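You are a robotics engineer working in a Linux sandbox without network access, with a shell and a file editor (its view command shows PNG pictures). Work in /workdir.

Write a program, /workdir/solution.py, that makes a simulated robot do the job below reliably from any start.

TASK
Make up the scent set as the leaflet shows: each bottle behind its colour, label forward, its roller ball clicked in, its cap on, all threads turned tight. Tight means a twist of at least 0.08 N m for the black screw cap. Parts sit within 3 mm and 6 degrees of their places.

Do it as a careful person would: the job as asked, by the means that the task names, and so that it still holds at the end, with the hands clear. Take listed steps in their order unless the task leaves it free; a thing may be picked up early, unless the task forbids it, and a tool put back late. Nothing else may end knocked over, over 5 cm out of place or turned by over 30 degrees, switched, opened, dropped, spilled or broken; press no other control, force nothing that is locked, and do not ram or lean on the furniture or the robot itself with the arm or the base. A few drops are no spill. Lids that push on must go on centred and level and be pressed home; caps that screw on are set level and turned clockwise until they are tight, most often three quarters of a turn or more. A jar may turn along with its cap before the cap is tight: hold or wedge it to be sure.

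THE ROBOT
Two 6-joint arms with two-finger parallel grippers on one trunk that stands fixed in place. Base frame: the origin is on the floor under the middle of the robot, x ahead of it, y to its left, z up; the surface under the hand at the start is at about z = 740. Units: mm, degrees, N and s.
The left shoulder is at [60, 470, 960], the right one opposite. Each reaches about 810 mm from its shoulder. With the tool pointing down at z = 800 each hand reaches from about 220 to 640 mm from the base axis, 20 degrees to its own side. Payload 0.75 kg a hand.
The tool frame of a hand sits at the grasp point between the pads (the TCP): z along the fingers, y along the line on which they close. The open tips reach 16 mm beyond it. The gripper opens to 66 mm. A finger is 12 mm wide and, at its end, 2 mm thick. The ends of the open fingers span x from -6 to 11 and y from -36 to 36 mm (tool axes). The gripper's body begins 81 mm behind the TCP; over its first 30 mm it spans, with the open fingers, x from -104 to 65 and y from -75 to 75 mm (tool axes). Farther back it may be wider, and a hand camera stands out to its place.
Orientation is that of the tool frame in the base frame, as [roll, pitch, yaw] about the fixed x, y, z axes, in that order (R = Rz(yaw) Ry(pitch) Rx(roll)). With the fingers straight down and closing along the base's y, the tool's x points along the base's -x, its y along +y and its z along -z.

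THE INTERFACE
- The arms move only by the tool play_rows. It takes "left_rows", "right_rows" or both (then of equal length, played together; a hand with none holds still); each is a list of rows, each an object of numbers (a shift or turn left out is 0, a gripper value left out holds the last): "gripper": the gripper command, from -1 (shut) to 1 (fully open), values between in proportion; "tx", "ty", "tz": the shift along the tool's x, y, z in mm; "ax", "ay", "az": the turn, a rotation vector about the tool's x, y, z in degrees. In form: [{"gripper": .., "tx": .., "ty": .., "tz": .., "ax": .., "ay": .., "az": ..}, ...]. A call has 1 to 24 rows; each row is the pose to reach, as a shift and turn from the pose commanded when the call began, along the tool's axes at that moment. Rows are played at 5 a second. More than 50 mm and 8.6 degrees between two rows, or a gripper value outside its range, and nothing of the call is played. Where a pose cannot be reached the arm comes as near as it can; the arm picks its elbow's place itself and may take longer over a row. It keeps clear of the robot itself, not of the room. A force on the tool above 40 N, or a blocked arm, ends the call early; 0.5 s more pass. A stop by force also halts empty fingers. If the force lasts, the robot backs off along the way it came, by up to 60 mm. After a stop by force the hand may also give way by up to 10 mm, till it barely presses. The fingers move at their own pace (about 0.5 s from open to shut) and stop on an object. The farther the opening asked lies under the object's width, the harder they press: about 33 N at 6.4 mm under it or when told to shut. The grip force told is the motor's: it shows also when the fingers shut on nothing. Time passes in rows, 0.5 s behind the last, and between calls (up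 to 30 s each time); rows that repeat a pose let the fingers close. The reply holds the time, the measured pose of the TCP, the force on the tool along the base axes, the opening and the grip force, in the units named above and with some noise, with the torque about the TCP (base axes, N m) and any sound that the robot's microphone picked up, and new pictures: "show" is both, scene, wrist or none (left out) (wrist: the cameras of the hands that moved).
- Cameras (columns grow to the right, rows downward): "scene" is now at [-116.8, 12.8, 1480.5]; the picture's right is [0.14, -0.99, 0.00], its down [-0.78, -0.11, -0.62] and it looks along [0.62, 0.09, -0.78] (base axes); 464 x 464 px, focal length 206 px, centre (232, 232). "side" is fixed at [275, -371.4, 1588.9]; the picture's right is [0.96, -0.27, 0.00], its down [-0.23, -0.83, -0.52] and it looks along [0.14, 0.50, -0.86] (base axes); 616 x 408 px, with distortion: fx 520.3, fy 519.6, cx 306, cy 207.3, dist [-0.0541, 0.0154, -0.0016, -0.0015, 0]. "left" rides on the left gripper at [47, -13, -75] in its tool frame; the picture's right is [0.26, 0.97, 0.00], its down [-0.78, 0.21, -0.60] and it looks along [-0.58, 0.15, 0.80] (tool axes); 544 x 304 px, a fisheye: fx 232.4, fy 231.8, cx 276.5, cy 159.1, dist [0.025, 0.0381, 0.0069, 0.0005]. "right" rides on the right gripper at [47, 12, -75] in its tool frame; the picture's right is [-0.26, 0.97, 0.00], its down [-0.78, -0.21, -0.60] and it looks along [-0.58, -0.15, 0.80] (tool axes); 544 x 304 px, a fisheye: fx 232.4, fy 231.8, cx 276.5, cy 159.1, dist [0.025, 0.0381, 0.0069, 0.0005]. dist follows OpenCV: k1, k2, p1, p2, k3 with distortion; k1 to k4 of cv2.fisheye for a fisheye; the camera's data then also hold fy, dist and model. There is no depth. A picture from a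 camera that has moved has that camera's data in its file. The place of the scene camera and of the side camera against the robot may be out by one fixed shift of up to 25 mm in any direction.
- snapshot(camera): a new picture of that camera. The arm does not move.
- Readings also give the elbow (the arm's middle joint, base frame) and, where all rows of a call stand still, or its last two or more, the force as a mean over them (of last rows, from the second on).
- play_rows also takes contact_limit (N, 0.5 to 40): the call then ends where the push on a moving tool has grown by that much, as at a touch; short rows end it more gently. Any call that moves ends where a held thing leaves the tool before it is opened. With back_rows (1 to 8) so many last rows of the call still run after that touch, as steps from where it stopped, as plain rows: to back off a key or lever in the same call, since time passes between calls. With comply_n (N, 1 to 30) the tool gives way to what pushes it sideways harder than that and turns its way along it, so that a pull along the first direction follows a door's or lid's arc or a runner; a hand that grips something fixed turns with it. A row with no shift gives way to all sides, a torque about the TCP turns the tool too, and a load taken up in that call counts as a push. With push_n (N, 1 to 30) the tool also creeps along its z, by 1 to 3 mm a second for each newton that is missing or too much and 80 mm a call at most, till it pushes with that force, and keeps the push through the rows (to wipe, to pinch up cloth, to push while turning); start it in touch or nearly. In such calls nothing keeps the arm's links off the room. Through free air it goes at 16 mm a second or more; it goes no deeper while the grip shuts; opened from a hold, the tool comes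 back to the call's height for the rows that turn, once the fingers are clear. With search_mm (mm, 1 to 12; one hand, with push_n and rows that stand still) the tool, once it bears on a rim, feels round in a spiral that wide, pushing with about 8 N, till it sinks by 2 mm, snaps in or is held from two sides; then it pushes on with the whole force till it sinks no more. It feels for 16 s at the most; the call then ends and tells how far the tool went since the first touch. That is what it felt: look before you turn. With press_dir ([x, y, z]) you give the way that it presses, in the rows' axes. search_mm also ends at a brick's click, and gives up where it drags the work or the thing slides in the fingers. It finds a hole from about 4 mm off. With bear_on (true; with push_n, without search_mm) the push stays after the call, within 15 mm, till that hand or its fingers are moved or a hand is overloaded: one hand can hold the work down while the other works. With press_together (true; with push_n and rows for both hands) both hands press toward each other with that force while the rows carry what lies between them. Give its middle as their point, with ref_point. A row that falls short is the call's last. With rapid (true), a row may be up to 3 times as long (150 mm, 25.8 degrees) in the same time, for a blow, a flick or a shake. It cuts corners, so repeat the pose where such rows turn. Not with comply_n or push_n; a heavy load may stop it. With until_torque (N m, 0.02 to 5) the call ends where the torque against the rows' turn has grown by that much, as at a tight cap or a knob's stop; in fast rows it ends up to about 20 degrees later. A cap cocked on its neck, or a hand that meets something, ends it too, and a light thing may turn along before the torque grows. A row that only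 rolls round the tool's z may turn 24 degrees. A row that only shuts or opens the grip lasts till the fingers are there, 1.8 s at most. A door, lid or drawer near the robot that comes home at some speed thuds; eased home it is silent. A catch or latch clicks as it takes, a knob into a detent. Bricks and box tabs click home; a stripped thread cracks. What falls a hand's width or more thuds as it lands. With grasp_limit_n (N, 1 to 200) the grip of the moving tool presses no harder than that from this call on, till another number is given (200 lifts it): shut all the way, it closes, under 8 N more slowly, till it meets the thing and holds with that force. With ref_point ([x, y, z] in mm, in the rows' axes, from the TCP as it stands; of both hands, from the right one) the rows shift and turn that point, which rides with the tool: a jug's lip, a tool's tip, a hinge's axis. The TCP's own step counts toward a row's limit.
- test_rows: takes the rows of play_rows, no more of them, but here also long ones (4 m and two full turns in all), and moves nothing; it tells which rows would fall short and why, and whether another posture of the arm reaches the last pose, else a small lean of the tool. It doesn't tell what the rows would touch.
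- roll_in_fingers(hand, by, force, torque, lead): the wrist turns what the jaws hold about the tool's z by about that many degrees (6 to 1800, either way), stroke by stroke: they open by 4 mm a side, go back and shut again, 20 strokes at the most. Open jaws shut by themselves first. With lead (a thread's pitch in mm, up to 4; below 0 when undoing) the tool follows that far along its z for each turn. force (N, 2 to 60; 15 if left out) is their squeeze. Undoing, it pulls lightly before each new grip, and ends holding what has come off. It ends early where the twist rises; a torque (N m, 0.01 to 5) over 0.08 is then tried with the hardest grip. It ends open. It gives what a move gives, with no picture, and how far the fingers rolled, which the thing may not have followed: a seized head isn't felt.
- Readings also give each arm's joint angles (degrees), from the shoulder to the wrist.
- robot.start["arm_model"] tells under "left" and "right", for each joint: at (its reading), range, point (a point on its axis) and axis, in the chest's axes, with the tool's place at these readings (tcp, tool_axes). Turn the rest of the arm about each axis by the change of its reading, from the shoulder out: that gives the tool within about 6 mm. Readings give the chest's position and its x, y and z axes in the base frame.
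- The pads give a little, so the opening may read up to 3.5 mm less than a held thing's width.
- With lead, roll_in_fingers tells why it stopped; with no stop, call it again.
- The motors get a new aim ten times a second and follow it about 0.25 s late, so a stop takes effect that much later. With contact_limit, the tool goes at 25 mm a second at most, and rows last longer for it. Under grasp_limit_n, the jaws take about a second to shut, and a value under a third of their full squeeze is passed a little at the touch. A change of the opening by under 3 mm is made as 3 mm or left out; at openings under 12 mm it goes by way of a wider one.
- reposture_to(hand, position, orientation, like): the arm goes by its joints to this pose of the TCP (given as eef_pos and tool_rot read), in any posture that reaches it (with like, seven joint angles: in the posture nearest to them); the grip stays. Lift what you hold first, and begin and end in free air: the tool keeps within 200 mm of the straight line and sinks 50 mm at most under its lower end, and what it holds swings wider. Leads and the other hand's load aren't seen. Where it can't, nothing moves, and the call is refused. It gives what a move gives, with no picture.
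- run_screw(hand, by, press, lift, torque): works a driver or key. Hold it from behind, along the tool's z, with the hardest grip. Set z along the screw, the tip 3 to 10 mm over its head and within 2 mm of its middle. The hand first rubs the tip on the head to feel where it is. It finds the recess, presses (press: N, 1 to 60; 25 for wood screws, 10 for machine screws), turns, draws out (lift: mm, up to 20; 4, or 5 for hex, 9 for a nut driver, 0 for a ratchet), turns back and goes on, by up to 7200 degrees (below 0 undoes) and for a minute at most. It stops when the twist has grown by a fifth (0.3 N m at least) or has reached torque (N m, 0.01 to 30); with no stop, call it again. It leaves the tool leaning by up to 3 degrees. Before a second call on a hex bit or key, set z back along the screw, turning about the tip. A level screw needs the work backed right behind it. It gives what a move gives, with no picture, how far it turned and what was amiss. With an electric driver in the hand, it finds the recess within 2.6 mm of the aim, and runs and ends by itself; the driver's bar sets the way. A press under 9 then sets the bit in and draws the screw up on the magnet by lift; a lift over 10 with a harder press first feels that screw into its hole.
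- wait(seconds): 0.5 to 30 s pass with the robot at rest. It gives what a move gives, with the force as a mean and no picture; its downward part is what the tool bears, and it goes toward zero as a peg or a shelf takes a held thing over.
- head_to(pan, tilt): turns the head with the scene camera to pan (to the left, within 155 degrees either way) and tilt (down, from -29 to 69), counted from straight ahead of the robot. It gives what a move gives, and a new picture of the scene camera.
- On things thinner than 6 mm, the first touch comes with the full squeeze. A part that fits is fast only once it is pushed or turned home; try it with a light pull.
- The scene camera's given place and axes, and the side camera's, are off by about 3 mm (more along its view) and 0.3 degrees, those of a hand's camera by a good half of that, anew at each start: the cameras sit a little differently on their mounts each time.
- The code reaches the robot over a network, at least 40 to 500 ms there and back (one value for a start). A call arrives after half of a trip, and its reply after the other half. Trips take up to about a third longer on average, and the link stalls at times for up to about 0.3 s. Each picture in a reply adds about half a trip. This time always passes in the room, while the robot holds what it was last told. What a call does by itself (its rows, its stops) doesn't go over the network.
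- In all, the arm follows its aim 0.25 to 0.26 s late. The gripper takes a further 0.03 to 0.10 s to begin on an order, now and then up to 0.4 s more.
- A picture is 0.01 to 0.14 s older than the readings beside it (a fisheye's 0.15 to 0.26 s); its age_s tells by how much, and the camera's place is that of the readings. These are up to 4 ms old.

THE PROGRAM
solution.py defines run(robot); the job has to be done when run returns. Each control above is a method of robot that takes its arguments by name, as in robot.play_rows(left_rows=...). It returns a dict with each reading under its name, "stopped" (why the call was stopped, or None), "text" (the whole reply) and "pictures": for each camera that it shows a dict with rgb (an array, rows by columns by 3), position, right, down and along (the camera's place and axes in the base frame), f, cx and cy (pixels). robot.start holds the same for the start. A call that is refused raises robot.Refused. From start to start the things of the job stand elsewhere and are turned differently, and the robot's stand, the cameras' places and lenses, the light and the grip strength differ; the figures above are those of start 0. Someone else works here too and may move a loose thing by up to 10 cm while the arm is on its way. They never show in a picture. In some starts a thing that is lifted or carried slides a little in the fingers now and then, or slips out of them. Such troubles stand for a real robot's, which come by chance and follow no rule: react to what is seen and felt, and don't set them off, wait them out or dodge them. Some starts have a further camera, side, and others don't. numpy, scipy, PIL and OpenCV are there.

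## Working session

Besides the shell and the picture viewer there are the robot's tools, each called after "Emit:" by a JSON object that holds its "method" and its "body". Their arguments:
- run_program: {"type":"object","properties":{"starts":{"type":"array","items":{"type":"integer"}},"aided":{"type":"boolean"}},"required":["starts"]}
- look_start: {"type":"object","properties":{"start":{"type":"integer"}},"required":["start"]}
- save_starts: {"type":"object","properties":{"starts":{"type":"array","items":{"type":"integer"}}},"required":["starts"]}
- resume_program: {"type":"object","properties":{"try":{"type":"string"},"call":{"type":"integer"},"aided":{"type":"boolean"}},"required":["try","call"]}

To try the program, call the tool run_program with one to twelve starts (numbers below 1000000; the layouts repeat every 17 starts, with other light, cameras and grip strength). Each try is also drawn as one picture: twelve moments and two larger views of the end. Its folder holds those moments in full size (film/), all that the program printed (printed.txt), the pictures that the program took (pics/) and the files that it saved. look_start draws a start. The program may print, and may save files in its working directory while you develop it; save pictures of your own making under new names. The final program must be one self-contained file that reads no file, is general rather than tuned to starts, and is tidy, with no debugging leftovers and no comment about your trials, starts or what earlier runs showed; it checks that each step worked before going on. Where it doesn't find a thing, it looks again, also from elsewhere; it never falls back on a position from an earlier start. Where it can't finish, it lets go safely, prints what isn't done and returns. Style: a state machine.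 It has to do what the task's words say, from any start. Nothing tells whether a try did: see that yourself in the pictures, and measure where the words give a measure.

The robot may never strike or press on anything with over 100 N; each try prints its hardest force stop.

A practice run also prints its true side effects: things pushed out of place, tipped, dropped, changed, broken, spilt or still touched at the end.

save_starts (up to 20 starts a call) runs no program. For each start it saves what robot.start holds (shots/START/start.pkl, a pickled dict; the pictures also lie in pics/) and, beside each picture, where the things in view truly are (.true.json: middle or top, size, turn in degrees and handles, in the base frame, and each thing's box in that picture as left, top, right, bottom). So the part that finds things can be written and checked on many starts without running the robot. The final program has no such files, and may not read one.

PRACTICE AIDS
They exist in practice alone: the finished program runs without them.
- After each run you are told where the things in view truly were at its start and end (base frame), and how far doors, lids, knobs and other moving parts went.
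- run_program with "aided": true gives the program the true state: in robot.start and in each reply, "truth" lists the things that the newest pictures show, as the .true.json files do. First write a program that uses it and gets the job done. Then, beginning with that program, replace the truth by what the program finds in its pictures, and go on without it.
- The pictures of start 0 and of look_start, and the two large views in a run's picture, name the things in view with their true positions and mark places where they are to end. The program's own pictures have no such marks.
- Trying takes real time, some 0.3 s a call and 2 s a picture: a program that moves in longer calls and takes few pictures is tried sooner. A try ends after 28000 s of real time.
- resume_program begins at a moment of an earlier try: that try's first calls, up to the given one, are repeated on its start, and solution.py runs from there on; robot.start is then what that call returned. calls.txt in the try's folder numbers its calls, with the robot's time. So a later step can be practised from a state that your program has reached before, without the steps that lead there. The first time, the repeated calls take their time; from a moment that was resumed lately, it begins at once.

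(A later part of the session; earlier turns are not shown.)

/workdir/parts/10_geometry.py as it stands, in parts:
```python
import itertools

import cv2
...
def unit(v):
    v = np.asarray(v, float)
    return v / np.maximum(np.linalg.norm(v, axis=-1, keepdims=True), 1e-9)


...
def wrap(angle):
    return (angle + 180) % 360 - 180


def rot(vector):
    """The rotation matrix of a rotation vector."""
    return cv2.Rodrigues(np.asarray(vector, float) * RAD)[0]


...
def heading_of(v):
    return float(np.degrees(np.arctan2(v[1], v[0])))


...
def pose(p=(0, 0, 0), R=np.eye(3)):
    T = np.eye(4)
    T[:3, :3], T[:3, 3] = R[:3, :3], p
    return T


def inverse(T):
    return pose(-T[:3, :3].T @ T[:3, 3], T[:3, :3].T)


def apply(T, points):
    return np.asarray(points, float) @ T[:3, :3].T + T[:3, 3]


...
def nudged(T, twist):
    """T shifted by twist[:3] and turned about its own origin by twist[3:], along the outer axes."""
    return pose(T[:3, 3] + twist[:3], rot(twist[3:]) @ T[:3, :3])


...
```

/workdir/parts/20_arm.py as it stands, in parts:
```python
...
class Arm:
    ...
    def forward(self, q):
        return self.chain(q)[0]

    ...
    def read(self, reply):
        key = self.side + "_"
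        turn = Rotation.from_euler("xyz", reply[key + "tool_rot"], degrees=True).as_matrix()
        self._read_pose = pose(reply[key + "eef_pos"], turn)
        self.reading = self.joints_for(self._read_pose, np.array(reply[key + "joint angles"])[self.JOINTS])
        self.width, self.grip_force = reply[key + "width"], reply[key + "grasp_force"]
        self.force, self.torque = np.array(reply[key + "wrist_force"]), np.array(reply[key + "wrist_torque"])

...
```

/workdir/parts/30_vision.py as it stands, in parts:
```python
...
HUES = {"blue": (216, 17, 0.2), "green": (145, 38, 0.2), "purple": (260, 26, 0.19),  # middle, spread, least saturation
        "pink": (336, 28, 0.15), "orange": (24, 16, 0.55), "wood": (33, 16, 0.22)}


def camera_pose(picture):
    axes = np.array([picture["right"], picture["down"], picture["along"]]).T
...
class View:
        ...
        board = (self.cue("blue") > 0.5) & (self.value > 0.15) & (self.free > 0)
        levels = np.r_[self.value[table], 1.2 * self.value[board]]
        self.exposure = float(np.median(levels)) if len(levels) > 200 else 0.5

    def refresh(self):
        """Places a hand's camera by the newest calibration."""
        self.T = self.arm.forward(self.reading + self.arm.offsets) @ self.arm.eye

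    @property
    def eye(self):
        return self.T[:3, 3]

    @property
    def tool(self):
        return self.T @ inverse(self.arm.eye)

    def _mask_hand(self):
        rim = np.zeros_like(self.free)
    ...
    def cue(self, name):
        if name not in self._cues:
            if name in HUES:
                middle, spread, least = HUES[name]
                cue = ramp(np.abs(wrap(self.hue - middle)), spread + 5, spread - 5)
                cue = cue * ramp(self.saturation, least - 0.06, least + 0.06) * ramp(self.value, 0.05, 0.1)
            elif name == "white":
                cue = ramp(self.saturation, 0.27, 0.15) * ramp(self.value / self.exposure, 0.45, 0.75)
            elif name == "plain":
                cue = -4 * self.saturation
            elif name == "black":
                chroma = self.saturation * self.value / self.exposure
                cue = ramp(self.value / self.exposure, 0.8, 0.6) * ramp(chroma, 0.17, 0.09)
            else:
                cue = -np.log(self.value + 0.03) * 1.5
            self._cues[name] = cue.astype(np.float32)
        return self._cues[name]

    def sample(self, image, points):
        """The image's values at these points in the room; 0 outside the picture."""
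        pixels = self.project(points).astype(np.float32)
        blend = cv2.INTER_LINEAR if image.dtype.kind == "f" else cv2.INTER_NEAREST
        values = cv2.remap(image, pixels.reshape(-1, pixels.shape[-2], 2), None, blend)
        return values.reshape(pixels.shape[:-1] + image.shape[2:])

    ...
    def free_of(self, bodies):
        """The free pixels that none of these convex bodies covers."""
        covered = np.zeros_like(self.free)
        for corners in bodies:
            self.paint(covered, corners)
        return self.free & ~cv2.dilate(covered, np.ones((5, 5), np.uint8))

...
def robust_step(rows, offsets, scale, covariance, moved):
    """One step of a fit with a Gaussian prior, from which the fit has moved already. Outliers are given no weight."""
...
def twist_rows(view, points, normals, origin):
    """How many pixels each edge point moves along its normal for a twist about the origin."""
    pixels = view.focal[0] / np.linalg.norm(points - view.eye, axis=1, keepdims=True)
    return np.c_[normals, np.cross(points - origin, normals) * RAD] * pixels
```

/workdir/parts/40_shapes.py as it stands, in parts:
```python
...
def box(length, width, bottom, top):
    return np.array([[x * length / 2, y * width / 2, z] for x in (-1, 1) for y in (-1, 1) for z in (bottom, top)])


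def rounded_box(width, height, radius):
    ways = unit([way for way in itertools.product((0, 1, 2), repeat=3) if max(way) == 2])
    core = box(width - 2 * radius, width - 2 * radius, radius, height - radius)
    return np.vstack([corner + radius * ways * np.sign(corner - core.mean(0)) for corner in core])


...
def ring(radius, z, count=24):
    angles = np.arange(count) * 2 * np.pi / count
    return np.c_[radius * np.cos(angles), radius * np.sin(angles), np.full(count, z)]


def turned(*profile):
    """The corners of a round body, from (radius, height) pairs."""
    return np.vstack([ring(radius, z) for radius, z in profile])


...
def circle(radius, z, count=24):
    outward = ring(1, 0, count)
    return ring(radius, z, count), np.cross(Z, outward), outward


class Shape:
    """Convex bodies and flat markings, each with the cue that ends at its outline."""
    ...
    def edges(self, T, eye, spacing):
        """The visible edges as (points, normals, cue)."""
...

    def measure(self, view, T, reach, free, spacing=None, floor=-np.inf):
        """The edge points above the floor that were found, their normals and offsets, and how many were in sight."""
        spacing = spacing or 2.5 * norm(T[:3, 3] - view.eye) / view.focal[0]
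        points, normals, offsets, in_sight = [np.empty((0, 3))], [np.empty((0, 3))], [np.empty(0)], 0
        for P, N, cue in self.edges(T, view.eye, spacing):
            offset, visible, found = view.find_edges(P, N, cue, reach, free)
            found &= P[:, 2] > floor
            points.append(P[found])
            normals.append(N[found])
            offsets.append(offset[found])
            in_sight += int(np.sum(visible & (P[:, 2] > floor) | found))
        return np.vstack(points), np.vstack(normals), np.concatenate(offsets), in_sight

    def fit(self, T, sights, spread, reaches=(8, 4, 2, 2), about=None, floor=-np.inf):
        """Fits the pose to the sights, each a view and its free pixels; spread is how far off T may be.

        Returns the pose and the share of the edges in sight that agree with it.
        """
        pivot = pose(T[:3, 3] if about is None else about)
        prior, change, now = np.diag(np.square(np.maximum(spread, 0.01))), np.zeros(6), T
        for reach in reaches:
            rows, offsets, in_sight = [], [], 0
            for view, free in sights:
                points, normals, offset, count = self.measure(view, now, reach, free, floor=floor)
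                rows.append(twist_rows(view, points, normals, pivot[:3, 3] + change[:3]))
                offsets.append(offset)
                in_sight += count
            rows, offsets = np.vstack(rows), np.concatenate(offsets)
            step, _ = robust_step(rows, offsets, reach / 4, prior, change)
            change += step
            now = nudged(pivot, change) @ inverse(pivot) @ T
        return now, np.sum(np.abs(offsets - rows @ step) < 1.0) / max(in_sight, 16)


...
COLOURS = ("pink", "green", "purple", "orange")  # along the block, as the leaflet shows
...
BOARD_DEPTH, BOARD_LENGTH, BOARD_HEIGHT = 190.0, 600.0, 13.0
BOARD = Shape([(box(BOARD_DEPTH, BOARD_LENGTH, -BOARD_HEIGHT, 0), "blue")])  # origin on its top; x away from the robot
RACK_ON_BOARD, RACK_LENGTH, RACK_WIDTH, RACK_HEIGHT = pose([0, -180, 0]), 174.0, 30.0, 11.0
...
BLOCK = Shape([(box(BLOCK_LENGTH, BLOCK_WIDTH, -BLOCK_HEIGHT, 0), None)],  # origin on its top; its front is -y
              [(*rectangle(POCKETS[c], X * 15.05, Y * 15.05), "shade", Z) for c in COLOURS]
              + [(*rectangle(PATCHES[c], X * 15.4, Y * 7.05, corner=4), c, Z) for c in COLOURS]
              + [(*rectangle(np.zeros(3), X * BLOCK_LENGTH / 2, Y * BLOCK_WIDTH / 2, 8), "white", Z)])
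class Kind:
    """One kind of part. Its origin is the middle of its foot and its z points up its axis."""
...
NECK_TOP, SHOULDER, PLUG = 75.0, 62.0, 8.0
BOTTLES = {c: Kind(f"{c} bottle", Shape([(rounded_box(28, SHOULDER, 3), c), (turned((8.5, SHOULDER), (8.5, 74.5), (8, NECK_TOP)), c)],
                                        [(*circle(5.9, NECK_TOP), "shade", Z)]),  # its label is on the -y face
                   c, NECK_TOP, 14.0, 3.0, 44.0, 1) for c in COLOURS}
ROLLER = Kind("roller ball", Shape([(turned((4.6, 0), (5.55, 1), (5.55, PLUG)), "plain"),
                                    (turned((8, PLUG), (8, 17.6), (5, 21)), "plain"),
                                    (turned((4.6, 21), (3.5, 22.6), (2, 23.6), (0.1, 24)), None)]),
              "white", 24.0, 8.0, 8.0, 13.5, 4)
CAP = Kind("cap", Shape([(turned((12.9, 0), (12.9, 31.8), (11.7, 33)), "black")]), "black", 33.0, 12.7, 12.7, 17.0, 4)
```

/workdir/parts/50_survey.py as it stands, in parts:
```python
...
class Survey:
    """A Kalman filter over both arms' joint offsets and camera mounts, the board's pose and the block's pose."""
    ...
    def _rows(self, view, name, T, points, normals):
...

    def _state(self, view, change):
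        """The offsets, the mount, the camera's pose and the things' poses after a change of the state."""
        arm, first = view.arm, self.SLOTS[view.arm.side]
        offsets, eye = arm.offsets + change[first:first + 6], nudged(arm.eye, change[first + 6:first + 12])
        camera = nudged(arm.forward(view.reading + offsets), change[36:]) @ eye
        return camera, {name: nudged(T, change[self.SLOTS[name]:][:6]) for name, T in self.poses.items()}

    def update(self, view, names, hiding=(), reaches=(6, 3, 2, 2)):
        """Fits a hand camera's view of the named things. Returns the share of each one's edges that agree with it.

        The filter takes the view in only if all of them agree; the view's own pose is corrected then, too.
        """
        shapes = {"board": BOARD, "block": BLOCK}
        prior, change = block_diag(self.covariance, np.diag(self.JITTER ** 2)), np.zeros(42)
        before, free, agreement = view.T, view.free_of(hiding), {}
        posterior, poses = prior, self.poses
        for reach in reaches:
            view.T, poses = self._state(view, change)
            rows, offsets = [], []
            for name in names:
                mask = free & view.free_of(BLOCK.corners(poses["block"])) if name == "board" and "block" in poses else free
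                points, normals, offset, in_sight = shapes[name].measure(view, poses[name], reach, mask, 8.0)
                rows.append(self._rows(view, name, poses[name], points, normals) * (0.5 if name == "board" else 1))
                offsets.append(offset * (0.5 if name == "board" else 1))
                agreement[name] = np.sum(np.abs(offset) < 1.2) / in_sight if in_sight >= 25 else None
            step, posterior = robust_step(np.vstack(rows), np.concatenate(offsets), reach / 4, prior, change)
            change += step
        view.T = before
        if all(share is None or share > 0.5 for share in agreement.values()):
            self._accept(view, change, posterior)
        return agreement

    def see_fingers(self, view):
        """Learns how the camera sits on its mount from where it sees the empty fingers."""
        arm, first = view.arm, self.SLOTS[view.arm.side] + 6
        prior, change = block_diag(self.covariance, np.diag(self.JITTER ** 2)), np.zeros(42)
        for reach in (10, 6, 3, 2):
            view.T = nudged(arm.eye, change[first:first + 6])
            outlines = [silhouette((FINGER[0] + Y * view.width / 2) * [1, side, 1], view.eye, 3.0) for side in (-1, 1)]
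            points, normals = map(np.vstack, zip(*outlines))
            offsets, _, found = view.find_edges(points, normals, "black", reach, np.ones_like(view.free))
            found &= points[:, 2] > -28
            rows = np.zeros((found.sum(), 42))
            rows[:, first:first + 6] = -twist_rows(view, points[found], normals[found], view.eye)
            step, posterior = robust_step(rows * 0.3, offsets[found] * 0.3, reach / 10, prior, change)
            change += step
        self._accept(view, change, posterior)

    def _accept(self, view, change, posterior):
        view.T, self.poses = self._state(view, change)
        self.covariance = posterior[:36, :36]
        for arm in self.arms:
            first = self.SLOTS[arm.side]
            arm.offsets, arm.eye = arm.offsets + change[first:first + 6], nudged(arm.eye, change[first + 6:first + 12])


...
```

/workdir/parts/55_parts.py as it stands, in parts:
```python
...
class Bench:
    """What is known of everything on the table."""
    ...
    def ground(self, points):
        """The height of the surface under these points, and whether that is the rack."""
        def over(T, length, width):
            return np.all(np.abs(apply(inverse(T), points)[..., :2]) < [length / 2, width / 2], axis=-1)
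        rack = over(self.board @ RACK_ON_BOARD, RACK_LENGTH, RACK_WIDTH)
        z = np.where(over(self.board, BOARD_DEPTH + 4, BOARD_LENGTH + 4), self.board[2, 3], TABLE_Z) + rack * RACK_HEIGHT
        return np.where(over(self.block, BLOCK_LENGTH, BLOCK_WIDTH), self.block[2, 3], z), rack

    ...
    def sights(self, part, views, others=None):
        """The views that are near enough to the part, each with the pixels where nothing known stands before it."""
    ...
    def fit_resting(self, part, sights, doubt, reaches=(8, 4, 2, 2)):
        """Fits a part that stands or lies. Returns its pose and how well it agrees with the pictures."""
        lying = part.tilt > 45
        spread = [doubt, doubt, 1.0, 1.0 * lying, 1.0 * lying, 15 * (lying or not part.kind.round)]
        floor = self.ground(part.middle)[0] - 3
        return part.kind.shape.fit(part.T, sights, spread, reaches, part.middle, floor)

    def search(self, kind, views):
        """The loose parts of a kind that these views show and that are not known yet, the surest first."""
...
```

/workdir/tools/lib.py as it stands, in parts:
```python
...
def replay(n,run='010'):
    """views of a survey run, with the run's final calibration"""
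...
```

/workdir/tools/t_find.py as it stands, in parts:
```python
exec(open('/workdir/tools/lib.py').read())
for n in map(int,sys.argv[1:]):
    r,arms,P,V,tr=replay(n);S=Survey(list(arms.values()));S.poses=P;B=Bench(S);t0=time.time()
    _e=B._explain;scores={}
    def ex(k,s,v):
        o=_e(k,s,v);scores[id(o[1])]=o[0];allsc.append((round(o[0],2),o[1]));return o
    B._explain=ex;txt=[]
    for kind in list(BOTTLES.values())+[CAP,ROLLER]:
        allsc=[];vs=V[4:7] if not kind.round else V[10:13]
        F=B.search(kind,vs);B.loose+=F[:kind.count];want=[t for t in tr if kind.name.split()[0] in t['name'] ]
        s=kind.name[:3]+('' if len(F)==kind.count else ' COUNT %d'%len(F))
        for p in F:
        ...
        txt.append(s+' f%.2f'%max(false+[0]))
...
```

View /workdir/v/a.png

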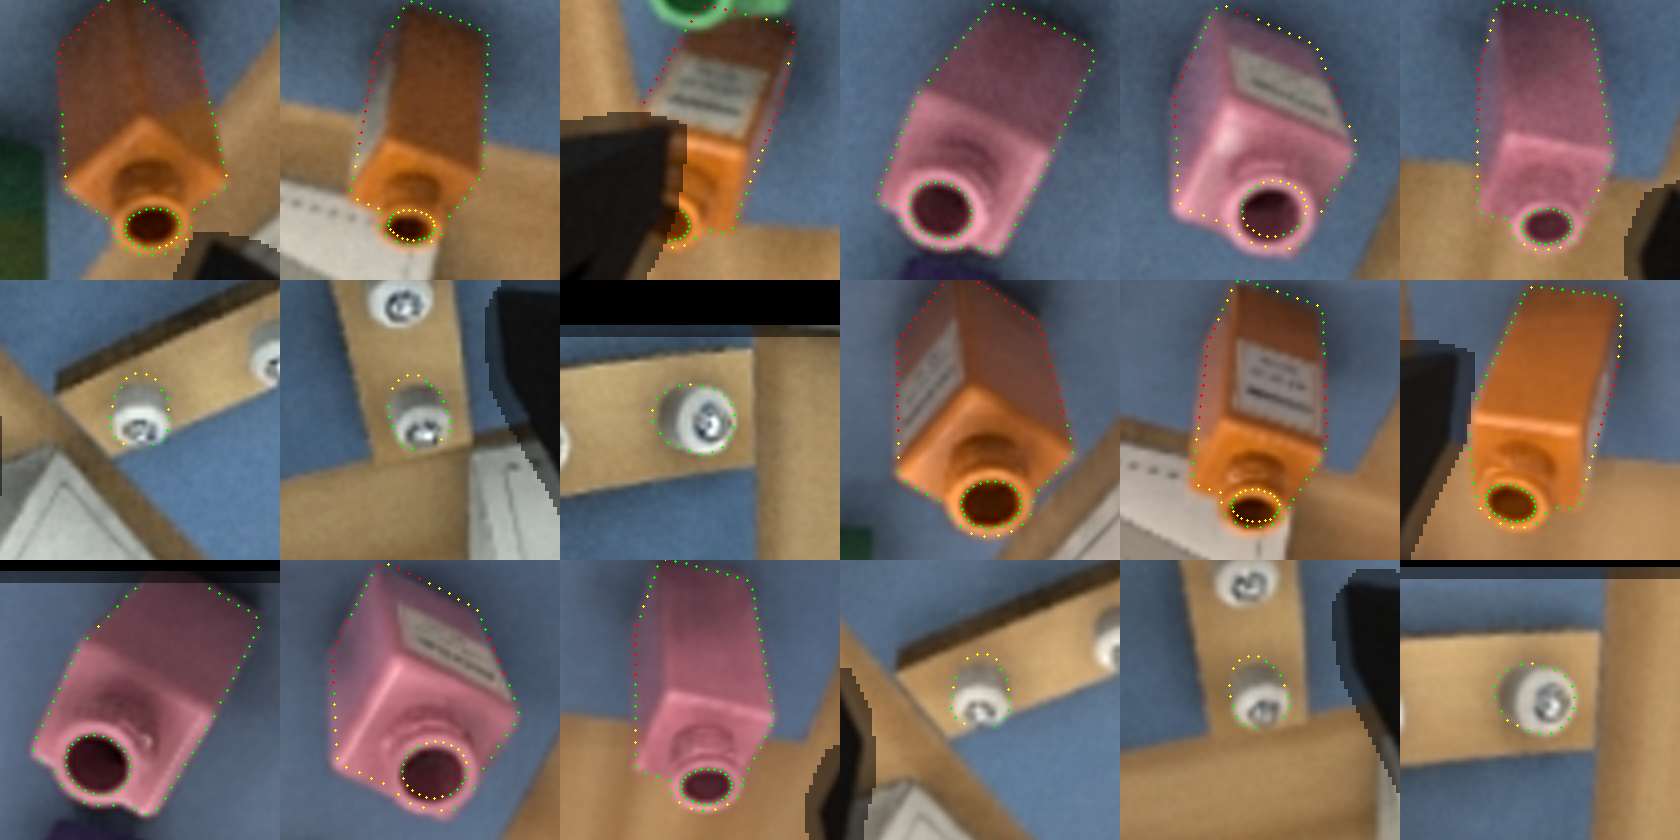

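```bash
cd /workdir; python3 - <<'EOF'
s=open('parts/30_vision.py').read()
s=s.replace('''"wood": (33, 16, 0.22)}
''','''"wood": (33, 16, 0.22)}
TINTS = {"like pink": (0.52, 0.32, 0.39), "like green": (0.2, 0.42, 0.27), "like purple": (0.3, 0.23, 0.45),
         "like orange": (0.57, 0.33, 0.14)}
''')
s=s.replace('''            elif name == "white":''','''            elif name in TINTS:
                cue = -3 * np.sqrt(3) * (self.tones - np.log(np.array(TINTS[name], np.float32) + 0.1) * 1.5).std(axis=-1)
            elif name == "white":''')
s=s.replace('''    @property
    def eye(self):''','''    def in_hand(self):
        """The same view in the tool's axes."""
        view = copy.copy(self)
        view.T = self.arm.eye
        return view

    @property
    def eye(self):''')
open('parts/30_vision.py','w').write(s)
s=open('parts/10_geometry.py').read()
s=s.replace("import itertools\n","import copy\nimport itertools\n")
open('parts/10_geometry.py','w').write(s)

s=open('parts/40_shapes.py').read()
s=s.replace('''    def measure(self, view, T, reach, free, spacing=None, floor=-np.inf):
        """The edge points above the floor that were found, their normals and offsets, and how many were in sight."""''','''    def measure(self, view, T, reach, free, spacing=None, sunk=0.0):
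        """The edge points that were found, their normals and offsets, and how many were in sight.

        sunk is how much of the shape's foot is hidden in a hole.
        """''')
s=s.replace('''            found &= P[:, 2] > floor
''','''            shown = (P - T[:3, 3]) @ T[:3, 2] > sunk - 0.3
            found &= shown
''').replace("visible & (P[:, 2] > floor) | found","visible & shown | found")
s=s.replace("about=None, floor=-np.inf","about=None, sunk=0.0").replace("floor=floor","sunk=sunk")
s=s.replace("np.abs(offsets - rows @ step) < 1.0","np.abs(offsets - rows @ step) < 1.2")
s=s.replace("[(box(BOARD_DEPTH, BOARD_LENGTH, -BOARD_HEIGHT, 0), \"blue\")]","[(box(BOARD_DEPTH, BOARD_LENGTH, -BOARD_HEIGHT, 0), \"blue\")]")
s=s.replace("shown = (P - T[:3, 3]) @ T[:3, 2] > sunk - 0.3","shown = (P - T[:3, 3]) @ T[:3, 2] > (sunk - 0.3 if sunk else -np.inf)")
i=s.index('BOTTLES = ');j=s.index('ROLLER = ')
s=s[:i]+'''BOTTLES = {c: Kind(f"{c} bottle", Shape([(rounded_box(28, SHOULDER, 3), "like " + c),  # its label is on the -y face
                                         (turned((8.5, SHOULDER), (8.5, 74.5), (8, NECK_TOP)), "like " + c)],
                                        [(*circle(5.9, NECK_TOP), "shade", Z)]),
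                   c, NECK_TOP, 14.0, 3.0, 44.0, 1) for c in COLOURS}
'''+s[j:]
open('parts/40_shapes.py','w').write(s)

s=open('parts/55_parts.py').read()
s=s.replace('''        floor = self.ground(part.middle)[0] - 3
        return part.kind.shape.fit(part.T, sights, spread, reaches, part.middle, floor)''','''        in_rack = part.kind is ROLLER and not lying and self.ground(part.middle)[1]
        return part.kind.shape.fit(part.T, sights, spread, reaches, part.middle, PLUG * in_rack)''')
open('parts/55_parts.py','w').write(s)

s=open('parts/50_survey.py').read()
i=s.index('    def _state(');j=s.index('    def see_fingers')
s=s[:i]+'''    def _state(self, view, change):
        """The camera's pose and the things' poses after a change of the state."""
        arm, first = view.arm, self.SLOTS[view.arm.side]
        offsets, eye = arm.offsets + change[first:first + 6], nudged(arm.eye, change[first + 6:first + 12])
        camera = nudged(arm.forward(view.reading + offsets), change[36:]) @ eye
        return camera, {name: nudged(T, change[self.SLOTS[name]:][:6]) for name, T in self.poses.items()}

    def update(self, view, name, hiding=(), seen_at=None):
        """Fits a hand camera's view of the board or the block, and takes it in if it agrees. Tells whether it did.

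        seen_at is where the thing roughly appears, if that is far from where it is believed to be.
        """
        shape, weight, enough = {"board": (BOARD, 0.5, 0.45), "block": (BLOCK, 1.0, 0.68)}[name]
        prior, change = block_diag(self.covariance, np.diag(self.JITTER ** 2)), np.zeros(42)
        view.refresh()
        free, T = view.free_of(hiding), self.poses[name]
        points, normals = map(np.vstack, list(zip(*shape.edges(T, view.eye, 8.0)))[:2])
        rows = self._rows(view, name, T, points, normals)
        doubt = np.sqrt(np.sum(rows @ prior * rows, axis=1).max())
        if seen_at is not None:
            shift = np.sum((apply(seen_at @ inverse(T), points) - points) * twist_rows(view, points, normals, X)[:, :3], axis=1)
            change, doubt = robust_step(rows, shift, 10.0, prior, change)[0], 4.0
        for reach in [reach for reach in (28, 14, 7) if reach < 5 * doubt] + [4, 2, 2]:
            view.T, poses = self._state(view, change)
            points, normals, offsets, in_sight = shape.measure(view, poses[name], reach, free, 8.0)
            rows = self._rows(view, name, poses[name], points, normals)
            step, posterior = robust_step(rows * weight, offsets * weight, reach / 4, prior, change)
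            change += step
        if np.sum(np.abs(offsets) < 1.2) < enough * max(in_sight, 40):
            view.refresh()
            return False
        self._accept(view, change, posterior)
        return True

'''+s[j:]
open('parts/50_survey.py','w').write(s)
EOF
python3 tools/t_find.py 4 7 8 9 10 13 14 15 16 | sed 's/(e[0-9] [^)]*)//g'
cat > /tmp/t.py <<'EOF'
exec(open('/workdir/tools/lib.py').read())
# label and cap end measures
for n in (4,7,9,10,13,14,15,16):
    r,arms,P,V,tr=replay(n);S=Survey(list(arms.values()));S.poses=P;B=Bench(S)
    for kind in BOTTLES.values(): B.loose+=B.search(kind,V[4:7])[:1]
    pos=[];neg=[]
    for p in B.loose:
        t=[t for t in tr if p.kind.name.split()[0] in t['name']][0]
        for v,free in B.sights(p,V[1:7]):
            for f in range(4):
                F=p.T@pose(R=rot(Z*90*f));c=unit(v.eye-apply(F,[0,-14,42]))@-F[:3,1]
                lab=apply(F,[[x,-14,z] for x in(-8,-4,0,4,8) for z in np.arange(33,53,3)])
                if c>0.15 and v.sample(free,lab).mean()>.6:
                    m=v.sample(free,lab)>0
                    x=(round(float(np.median(v.sample(v.saturation,lab)[m])),2),round(float(c),2),p.kind.name[:2])
                    (pos if abs(wrap(heading_of(F[:3,0])-t['yaw']))<45 else neg).append(x)
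    print(n,'label',sorted(pos)[-3:],'plain',sorted(neg)[:4])
    B.loose+=B.search(CAP,V[10:13])
    for p in B.loose:
        if p.kind is CAP:
            o=[]
            for v,free in B.sights(p,V[10:]):
                for e,(z,s) in enumerate(((0,-1),(33,1))):
                    c=s*unit(v.eye-apply(p.T,Z*z))@p.T[:3,2];pt=apply(p.T,np.vstack([ring(3,z,6),ring(6,z,10)]));rg=apply(p.T,ring(11.2,z,20))
                    if c>.3 and v.sample(free,pt).all(): o.append('e%d c%.2f in%.2f rim%.2f;'%(e,c,np.median(v.sample(v.value,pt))/v.exposure,np.median(v.sample(v.value,rg))/v.exposure))
            if p.tilt>45: print('   lying',*o)
            elif n==15: print('   stand',*o)
EOF
python3 /tmp/t.py
```

```text
4 pin 0.96 f0.12 | gre 0.76 f0.23 | pur 0.76 f0.00 | ora 0.95 f0.00 | cap 1.00L178 1.00L-4 0.96 0.94 f0.41 | rol COUNT 5 0.83 0.80 0.76 0.69 0.56(e217 tilt90/0)L114 f0.56 4.2s
7 pin 0.82 f0.24 | gre 0.74 f0.29 | pur 0.69 f0.25 | ora 0.81 f0.00 | cap 0.98 0.97 0.95 0.92 f0.54 | rol 0.89 0.88 0.86 0.75 f0.39 3.9s
8 pin 0.82 f0.10 | gre 0.81 f0.40 | pur 0.71 f0.16 | ora 0.76 f0.00 | cap COUNT 5 0.98 0.97 0.96 0.87 0.59(e270 tilt90/0)L3 f0.59 | rol 0.84 0.79 0.77 0.76 f0.44 4.9s
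9 pin 0.89 f0.21 | gre 0.77 f0.22 | pur 0.75 f0.18 | ora 0.88 f0.28 | cap 1.00 0.96 0.95L-178 0.94 f0.50 | rol 0.77 0.74 0.73 0.57 f0.36 4.0s
10 pin 0.85 f0.40 | gre 0.84 f0.29 | pur 0.68 f0.24 | ora 0.83 f0.00 | cap COUNT 5 1.00 0.99 0.94L-180 0.94 0.56(e267 tilt0/90) f0.56 | rol 0.84 0.81 0.79 0.75 f0.25 4.6s
13 pin 0.95 f0.12 | gre 0.72 f0.28 | pur 0.80 f0.22 | ora 0.91 f0.00 | cap 0.94 0.92 0.91 0.88L-152 f0.41 | rol 0.90 0.82 0.79 0.78 f0.39 4.6s
14 pin 0.84 f0.26 | gre 0.74 f0.26 | pur 0.77 f0.18 | ora 0.89 f0.00 | cap 0.99 0.97 0.96 0.91 f0.50 | rol 0.86 0.84 0.79 0.76 f0.51 4.5s
15 pin 0.93 f0.11 | gre 0.81 f0.26 | pur 0.77 f0.25 | ora 0.92 f0.00 | cap 0.99 0.98 0.98 0.88L175 f0.36 | rol 0.85 0.82 0.76 0.74 f0.39 3.6s
16 pin 0.96 f0.27 | gre 0.87 f0.34 | pur 0.74 f0.00 | ora 0.84 f0.00 | cap 0.99 0.99 0.96 0.93 f0.26 | rol 0.90 0.80 0.79 0.72 f0.42 3.7s
4 label [(0.07, 0.59, 'gr'), (0.08, 0.25, 'gr'), (0.1, 0.57, 'gr')] plain [(0.23, 0.15, 'pi'), (0.23, 0.16, 'pi'), (0.34, 0.4, 'pi'), (0.36, 0.56, 'pi')]
   lying e1 c0.32 in0.25 rim0.41;
   lying e0 c0.30 in0.06 rim0.23; e0 c0.57 in0.03 rim0.24; e1 c0.54 in0.22 rim0.24;
7 label [(0.08, 0.27, 'pi'), (0.13, 0.19, 'gr'), (0.13, 0.2, 'or')] plain [(0.25, 0.17, 'pi'), (0.35, 0.41, 'pi'), (0.37, 0.57, 'pi'), (0.38, 0.63, 'pi')]
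9 label [(0.05, 0.42, 'or'), (0.06, 0.22, 'pu'), (0.13, 0.15, 'gr')] plain [(0.33, 0.38, 'pi'), (0.36, 0.56, 'pi'), (0.39, 0.19, 'pu'), (0.4, 0.16, 'gr')]
   lying e1 c0.44 in0.08 rim0.33; e1 c0.55 in0.04 rim0.27; e0 c0.55 in0.21 rim0.28;
10 label [(0.06, 0.25, 'pi'), (0.08, 0.15, 'or'), (0.1, 0.25, 'or')] plain [(0.24, 0.23, 'pi'), (0.26, 0.21, 'pi'), (0.33, 0.35, 'pi'), (0.35, 0.56, 'pi')]
   lying e1 c0.40 in0.24 rim0.38; e1 c0.59 in0.18 rim0.29; e1 c0.58 in0.15 rim0.19; e0 c0.57 in0.01 rim0.19;
13 label [(0.05, 0.28, 'pi'), (0.05, 0.62, 'gr'), (0.13, 0.17, 'gr')] plain [(0.25, 0.16, 'pi'), (0.36, 0.38, 'pi'), (0.38, 0.57, 'pi'), (0.41, 0.18, 'pu')]
   lying e1 c0.33 in0.11 rim0.39; e1 c0.54 in0.03 rim0.32; e1 c0.42 in0.04 rim0.26; e0 c0.44 in0.25 rim0.39;
14 label [(0.09, 0.6, 'gr'), (0.1, 0.57, 'gr'), (0.14, 0.19, 'gr')] plain [(0.23, 0.19, 'pi'), (0.34, 0.39, 'pi'), (0.37, 0.54, 'pi'), (0.39, 0.54, 'gr')]
15 label [(0.11, 0.63, 'gr'), (0.11, 0.64, 'gr'), (0.15, 0.17, 'gr')] plain [(0.32, 0.34, 'pi'), (0.35, 0.28, 'or'), (0.36, 0.58, 'pi'), (0.39, 0.53, 'gr')]
   stand e1 c0.83 in0.63 rim0.67; e1 c0.75 in0.36 rim0.48; e1 c0.81 in0.41 rim0.51; e1 c0.97 in0.24 rim0.41; e1 c0.62 in0.39 rim0.48;
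   stand e1 c0.87 in0.40 rim0.43; e1 c0.94 in0.50 rim0.51; e1 c0.45 in0.38 rim0.66;
   stand e1 c0.90 in0.67 rim0.62; e1 c0.84 in0.44 rim0.50; e1 c0.81 in0.42 rim0.53; e1 c0.54 in0.37 rim0.37;
   lying e1 c0.33 in0.17 rim0.45; e1 c0.73 in0.02 rim0.38; e1 c0.55 in0.04 rim0.27; e0 c0.34 in0.31 rim0.26;
16 label [(0.04, 0.59, 'or'), (0.05, 0.25, 'pi'), (0.09, 0.16, 'pi')] plain [(0.22, 0.19, 'pi'), (0.25, 0.27, 'gr'), (0.27, 0.21, 'pi'), (0.34, 0.38, 'pi')]
```

```bash
cd /workdir && ls && wc -l parts/* && cat parts/10_geometry.py parts/20_arm.py
```

```text
__pycache__
exp
parts
pics
runs
shots
solution.py
start0
tools
v
   95 parts/10_geometry.py
  247 parts/20_arm.py
  213 parts/30_vision.py
  168 parts/40_shapes.py
  131 parts/50_survey.py
  150 parts/55_parts.py
 1004 total
import copy
import itertools

import cv2
import numpy as np
from scipy.linalg import block_diag
from scipy.spatial.transform import Rotation

# ---------------------------------------------------------------- geometry (mm and degrees)

X, Y, Z = np.eye(3)
RAD = np.pi / 180


def unit(v):
    v = np.asarray(v, float)
    return v / np.maximum(np.linalg.norm(v, axis=-1, keepdims=True), 1e-9)


def norm(v):
    return float(np.linalg.norm(v))


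def wrap(angle):
    return (angle + 180) % 360 - 180


def rot(vector):
    """The rotation matrix of a rotation vector."""
    return cv2.Rodrigues(np.asarray(vector, float) * RAD)[0]


def turn_of(R):
    """The rotation vector of a rotation matrix."""
    return Rotation.from_matrix(R[:3, :3]).as_rotvec(degrees=True)


def angle_between(a, b):
    return float(np.degrees(np.arccos(np.clip(unit(a) @ unit(b), -1, 1))))


def heading_of(v):
    return float(np.degrees(np.arctan2(v[1], v[0])))


def direction(heading):
    return np.array([np.cos(heading * RAD), np.sin(heading * RAD), 0])


def pose(p=(0, 0, 0), R=np.eye(3)):
    T = np.eye(4)
    T[:3, :3], T[:3, 3] = R[:3, :3], p
    return T


def inverse(T):
    return pose(-T[:3, :3].T @ T[:3, 3], T[:3, :3].T)


def apply(T, points):
    return np.asarray(points, float) @ T[:3, :3].T + T[:3, 3]


def shifted(T, shift):
    return pose(T[:3, 3] + shift, T)


def nudged(T, twist):
    """T shifted by twist[:3] and turned about its own origin by twist[3:], along the outer axes."""
    return pose(T[:3, 3] + twist[:3], rot(twist[3:]) @ T[:3, :3])


def twist_between(A, B):
    """The twist that nudges A into B."""
    return np.r_[B[:3, 3] - A[:3, 3], turn_of(B[:3, :3] @ A[:3, :3].T)]


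def upright(p, yaw=0.0):
    return pose(p, rot(Z * yaw))


def tool_down(p, heading, lean=0.0):
    """A tool pose whose camera faces the heading; lean swings the fingers forward from straight down."""
    return pose(p, rot(Z * heading) @ rot(-Y * lean) @ np.diag([-1.0, 1, -1]))


def ramp(value, low, high):
    """0 at low, 1 at high, in proportion between them."""
    return np.clip((value - low) / (high - low), 0, 1)


class Trouble(Exception):
    """A step did not work out."""


# ---------------------------------------------------------------- the arms

class Arm:
    """One arm. Its joints are springs with dry friction, so the command is led ahead of each joint's aim.

    Poses and joint angles are true ones: the readings plus the offsets that the Survey finds.
    """

    JOINTS = [0, 1, 3, 4, 5, 6]
    STIFFNESS = np.array([43, 135, 146, 10, 37, 10]) * RAD  # N m per degree
    FRICTION_LAG = np.array([0.18, 0.8, 0.45, 0.25, 0.3, 0.3])  # degrees
    LIMITS = np.array([[-100, 120], [-60, 67], [33, 165], [-120, 120], [20, 120], [-170, 170]])
    FULL_OPENING = 66.0

    def __init__(self, robot, side):
        self.robot, self.side = robot, side
        self.sign = 1 if side == "left" else -1
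        start = robot.start
        model = start["arm_model"][side]
        chest = pose(start["chest position"], np.array(start["chest axes"]).T)
        self._zero = np.array(model["at"])[self.JOINTS]
        self._points = apply(chest, np.array(model["point"])[self.JOINTS])
        self._axes = unit(np.array(model["axis"])[self.JOINTS] @ chest[:3, :3].T)
        self._tool = chest @ pose(model["tcp"], Rotation.from_matrix(np.array(model["tool_axes"]).T).as_matrix())
        self.shoulder = self._points[1]
        self.offsets = np.zeros(6)
        self.read(start)
        self.mount = inverse(self._read_pose) @ camera_pose(start["pictures"][side])
        self.eye = self.mount.copy()
        self.balance = white_balance(start["pictures"][side])
        self.command = self.reading.copy()
        self.lag = np.array([-self.FRICTION_LAG, self.FRICTION_LAG])
        self.opening = self.FULL_OPENING

    # kinematics

    def chain(self, q):
        """The tool pose at these joint angles, with each joint's point and axis."""
        R, p = np.eye(3), np.zeros(3)
        points, axes = np.empty((6, 3)), np.empty((6, 3))
        for i, (point, axis) in enumerate(zip(self._points, self._axes)):
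            points[i], axes[i] = R @ point + p, R @ axis
            R = R @ rot(axis * (q[i] - self._zero[i]))
            p = points[i] - R @ point
        return pose(p, R) @ self._tool, points, axes

    def forward(self, q):
        return self.chain(q)[0]

    def jacobian(self, q, at=None):
        """The twist of the tool, about the TCP or the point given, for one degree of each joint."""
        T, points, axes = self.chain(q)
        return np.r_[np.cross(axes, (T[:3, 3] if at is None else at) - points).T * RAD, axes.T]

    def refine(self, T, q):
        """The joint angles near q that give the pose T, or None."""
        q = np.array(q, float)
        for _ in range(25):
            now, points, axes = self.chain(q)
            error = twist_between(now, T)
            if norm(error) < 0.01:
                return q
            J = np.r_[np.cross(axes, now[:3, 3] - points).T * RAD, axes.T]
            step = np.linalg.solve(J.T @ J + 1e-3 * np.eye(6), J.T @ error)
            q += step * min(1, 20 / max(np.abs(step).max(), 1e-9))
        return None

    def solve(self, T):
        """The elbow-up joint angles for T, well inside the joints' ranges, or None."""
        wrist = T[:3, 3] - T[:3, 2] * norm(self._tool[:3, 3] - self._points[4]) - self.shoulder
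        upper, fore = norm(self._points[2] - self._points[1]), norm(self._points[4] - self._points[2])
        span = norm(wrist)
        if not 120 < span < upper + fore - 8:
            return None
        crook = np.degrees(np.arccos(300 / upper))
        bend = np.degrees(np.arccos((span ** 2 - upper ** 2 - fore ** 2) / (2 * upper * fore)))
        rise = np.degrees(np.arccos((span ** 2 + upper ** 2 - fore ** 2) / (2 * span * upper)))
        q = np.array([-self.sign * heading_of(wrist), angle_between(wrist, Z) - rise - crook, bend + crook, 0, 0, 0])
        _, _, axes = self.chain(q)
        along, across = -self.sign * axes[3], axes[4]
        q[3] = self.sign * np.degrees(np.arctan2(-T[:3, 2] @ across, T[:3, 2] @ np.cross(across, along)))
        q[4] = angle_between(along, T[:3, 2])
        now, _, axes = self.chain(q)
        q[5] = wrap(turn_of(T[:3, :3] @ now[:3, :3].T) @ axes[5])
        q = self.refine(T, q)
        return q if q is not None and np.all((q > self.LIMITS[:, 0]) & (q < self.LIMITS[:, 1])) else None

    # readings

    def read(self, reply):
        key = self.side + "_"
        turn = Rotation.from_euler("xyz", reply[key + "tool_rot"], degrees=True).as_matrix()
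        self._read_pose = pose(reply[key + "eef_pos"], turn)
        self.reading = self.joints_for(self._read_pose, np.array(reply[key + "joint angles"])[self.JOINTS])
        self.width, self.grip_force = reply[key + "width"], reply[key + "grasp_force"]
        self.force, self.torque = np.array(reply[key + "wrist_force"]), np.array(reply[key + "wrist_torque"])

    def joints_for(self, read_pose, near):
        q = self.refine(read_pose, near)
        return np.array(near, float) if q is None else q

    @property
    def q(self):
        return self.reading + self.offsets

    @property
    def T(self):
        return self.forward(self.q)

    @property
    def p(self):
        return self.T[:3, 3]

    def load(self):
        """The torques that the joints hold against something outside, as far as they exceed the friction."""
        lag = self.command - self.reading
        return (lag - np.clip(lag, *self.lag)) * self.STIFFNESS

    def bias_for(self, q, force, at=None):
        """How far the command has to lead the joints for the tool to exert this force."""
        return self.jacobian(q, at)[:3].T @ force / RAD / 1000 / self.STIFFNESS

    # motion

    def play(self, commands, opening=None, **options):
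        """Sends joint commands as rows. Returns the last reply; a call that ends early ends the whole play."""
        if opening is not None:
            self.opening = float(np.clip(opening, 0, self.FULL_OPENING))
        for first in range(0, len(commands), 24):
            part = commands[first:first + 24]
            back = inverse(self.forward(self.command))
            rows = []
            for command in part:
                step = back @ self.forward(command)
                values = np.r_[step[:3, 3], turn_of(step)].tolist()
                rows.append(dict(zip(("tx", "ty", "tz", "ax", "ay", "az"), values)))
                if opening is not None:
                    rows[-1]["gripper"] = 2 * self.opening / self.FULL_OPENING - 1
            reply = self.robot.play_rows(**{self.side + "_rows": rows}, **options)
            self.read(reply)
            self.command = np.array(part[-1])
            if reply["stopped"] or "out of reach" in reply["text"]:
                self.command = self.reading.copy()
                break
        return reply

    def follow(self, path, opening=None, bias=0.0, learn=True, rest=1, **options):
        """Takes the joints along a path of joint angles, leading each by its friction and by a bias."""
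        at, command, last_way = self.q, self.command.copy(), np.zeros(6)
        commands = []
        for q in path:
            way = np.sign(q - at) * (np.abs(q - at) > 0.02)
            moving = way != 0
            command = np.where(moving, q - self.offsets + np.where(way > 0, self.lag[1], self.lag[0]) + bias, command)
            at, last_way = np.where(moving, q, at), np.where(moving, way, last_way)
            commands.append(command)
        commands = self._in_short_rows(commands)
        reply = self.play(commands + commands[-1:] * rest, opening, **options)
        if learn and not reply["stopped"]:
            self._learn_friction(last_way)
        return reply

    def _in_short_rows(self, commands):
        rows, last = [], self.command
        for command in commands:
            step = twist_between(self.forward(last), self.forward(command))
            count = int(max(norm(step[:3]) / 47, norm(step[3:]) / 8.2)) + 1
            rows += [last + (command - last) * (i + 1) / count for i in range(count)]
            last = command
        return rows

    def _learn_friction(self, way):
        for joint in np.flatnonzero(way):
            side = int(way[joint] > 0)
            surprise = self.command[joint] - self.reading[joint] - self.lag[side, joint]
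            surprise = np.clip(surprise, -self.FRICTION_LAG[joint], self.FRICTION_LAG[joint])
            self.lag[side, joint] += 0.7 * surprise
            width = self.lag[1, joint] - self.lag[0, joint]
            self.lag[1 - side, joint] += way[joint] * (width - 2 * self.FRICTION_LAG[joint]) * 0.3

    def line(self, goal, step=40.0, start=None):
        """The joint path of a straight move."""
        q = self.q if start is None else start
        T = self.forward(q)
        twist = twist_between(T, goal)
        count = int(max(norm(twist[:3]) / step, norm(twist[3:]) / 7.5)) + 1
        path = []
        for i in range(count):
            q = self.refine(nudged(T, twist * (i + 1) / count), q)
            if q is None or q[2] < self.LIMITS[2, 0] - 12:
                raise Trouble(f"the {self.side} arm cannot make a straight move")
            path.append(q)
        return path

    def move(self, goal, step=40.0, opening=None, **options):
        return self.follow(self.line(goal, step), opening, **options)

    def swing(self, goal, opening=None):
        """Goes to a pose by the joints, on a path that sags nowhere below its lower end."""
        end = self.solve(goal)
        if end is None:
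            raise Trouble(f"the {self.side} arm cannot reach a pose")
        start, floor = self.q, min(self.p[2], goal[2, 3])
        fine = [start + (end - start) * t for t in np.linspace(0, 1, 61)]
        poses = [self.forward(q) for q in fine]
        path, last = [], poses[0]
        for q, T, after in zip(fine[1:], poses[1:], poses[2:] + [None]):
            ahead = None if after is None else twist_between(last, after)
            if ahead is None or norm(ahead[:3]) > 42 or norm(ahead[3:]) > 7.8:
                raised = self.refine(shifted(T, Z * (floor - T[2, 3])), q) if T[2, 3] < floor - 1 else None
                path.append(q if raised is None else raised)
                last = T
        return self.follow(path, opening)

    def settle(self, goal, point=(0, 0, 0), within=0.5, height=2.0, tries=6):
        """Brings a point of the tool to where the goal pose puts it; small errors are left to the light joints."""
        scale = np.array([within, within, height, 1.2, 1.2, 0.8])
        aim = apply(goal, point)
        for _ in range(tries):
            now = apply(self.T, point)
            error = np.r_[aim - now, twist_between(self.T, goal)[3:]] / scale
            if max(norm(error[:2]), abs(error[2]), norm(error[3:5]), abs(error[5])) < 1:
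                return True
            J = self.jacobian(self.q, now) / scale[:, None] * np.array([3, 3, 1, 1, 1, 1])[:, None]
            error = error * [3, 3, 1, 1, 1, 1]
            for joints in ([0, 4, 5], [0, 3, 4, 5], [0, 2, 3, 4, 5], [0, 1, 2, 3, 4, 5]):
                change = np.linalg.lstsq(J[:, joints], error, rcond=None)[0]
                if np.abs(error - J[:, joints] @ change).max() < 0.75:
                    break
            q = self.q
            q[joints] += change * (np.abs(change) > 0.15 * self.FRICTION_LAG[joints])
            self.follow([q], rest=0)
        return False

    def grip(self, opening, **options):
        """Moves only the fingers."""
        return self.play([self.command] * 2, opening, **options)

    def resync(self):
        """Makes the robot's command known again, after a call that moved it by itself. Only in free air."""
        T = self.forward(self.reading)
        angles = Rotation.from_matrix(T[:3, :3]).as_euler("xyz", degrees=True)
        like = np.insert(self.reading, 2, 0).tolist()
        self.command = self.reading.copy()
        self.read(self.robot.reposture_to(hand=self.side, position=T[:3, 3].tolist(), orientation=angles.tolist(), like=like))
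```

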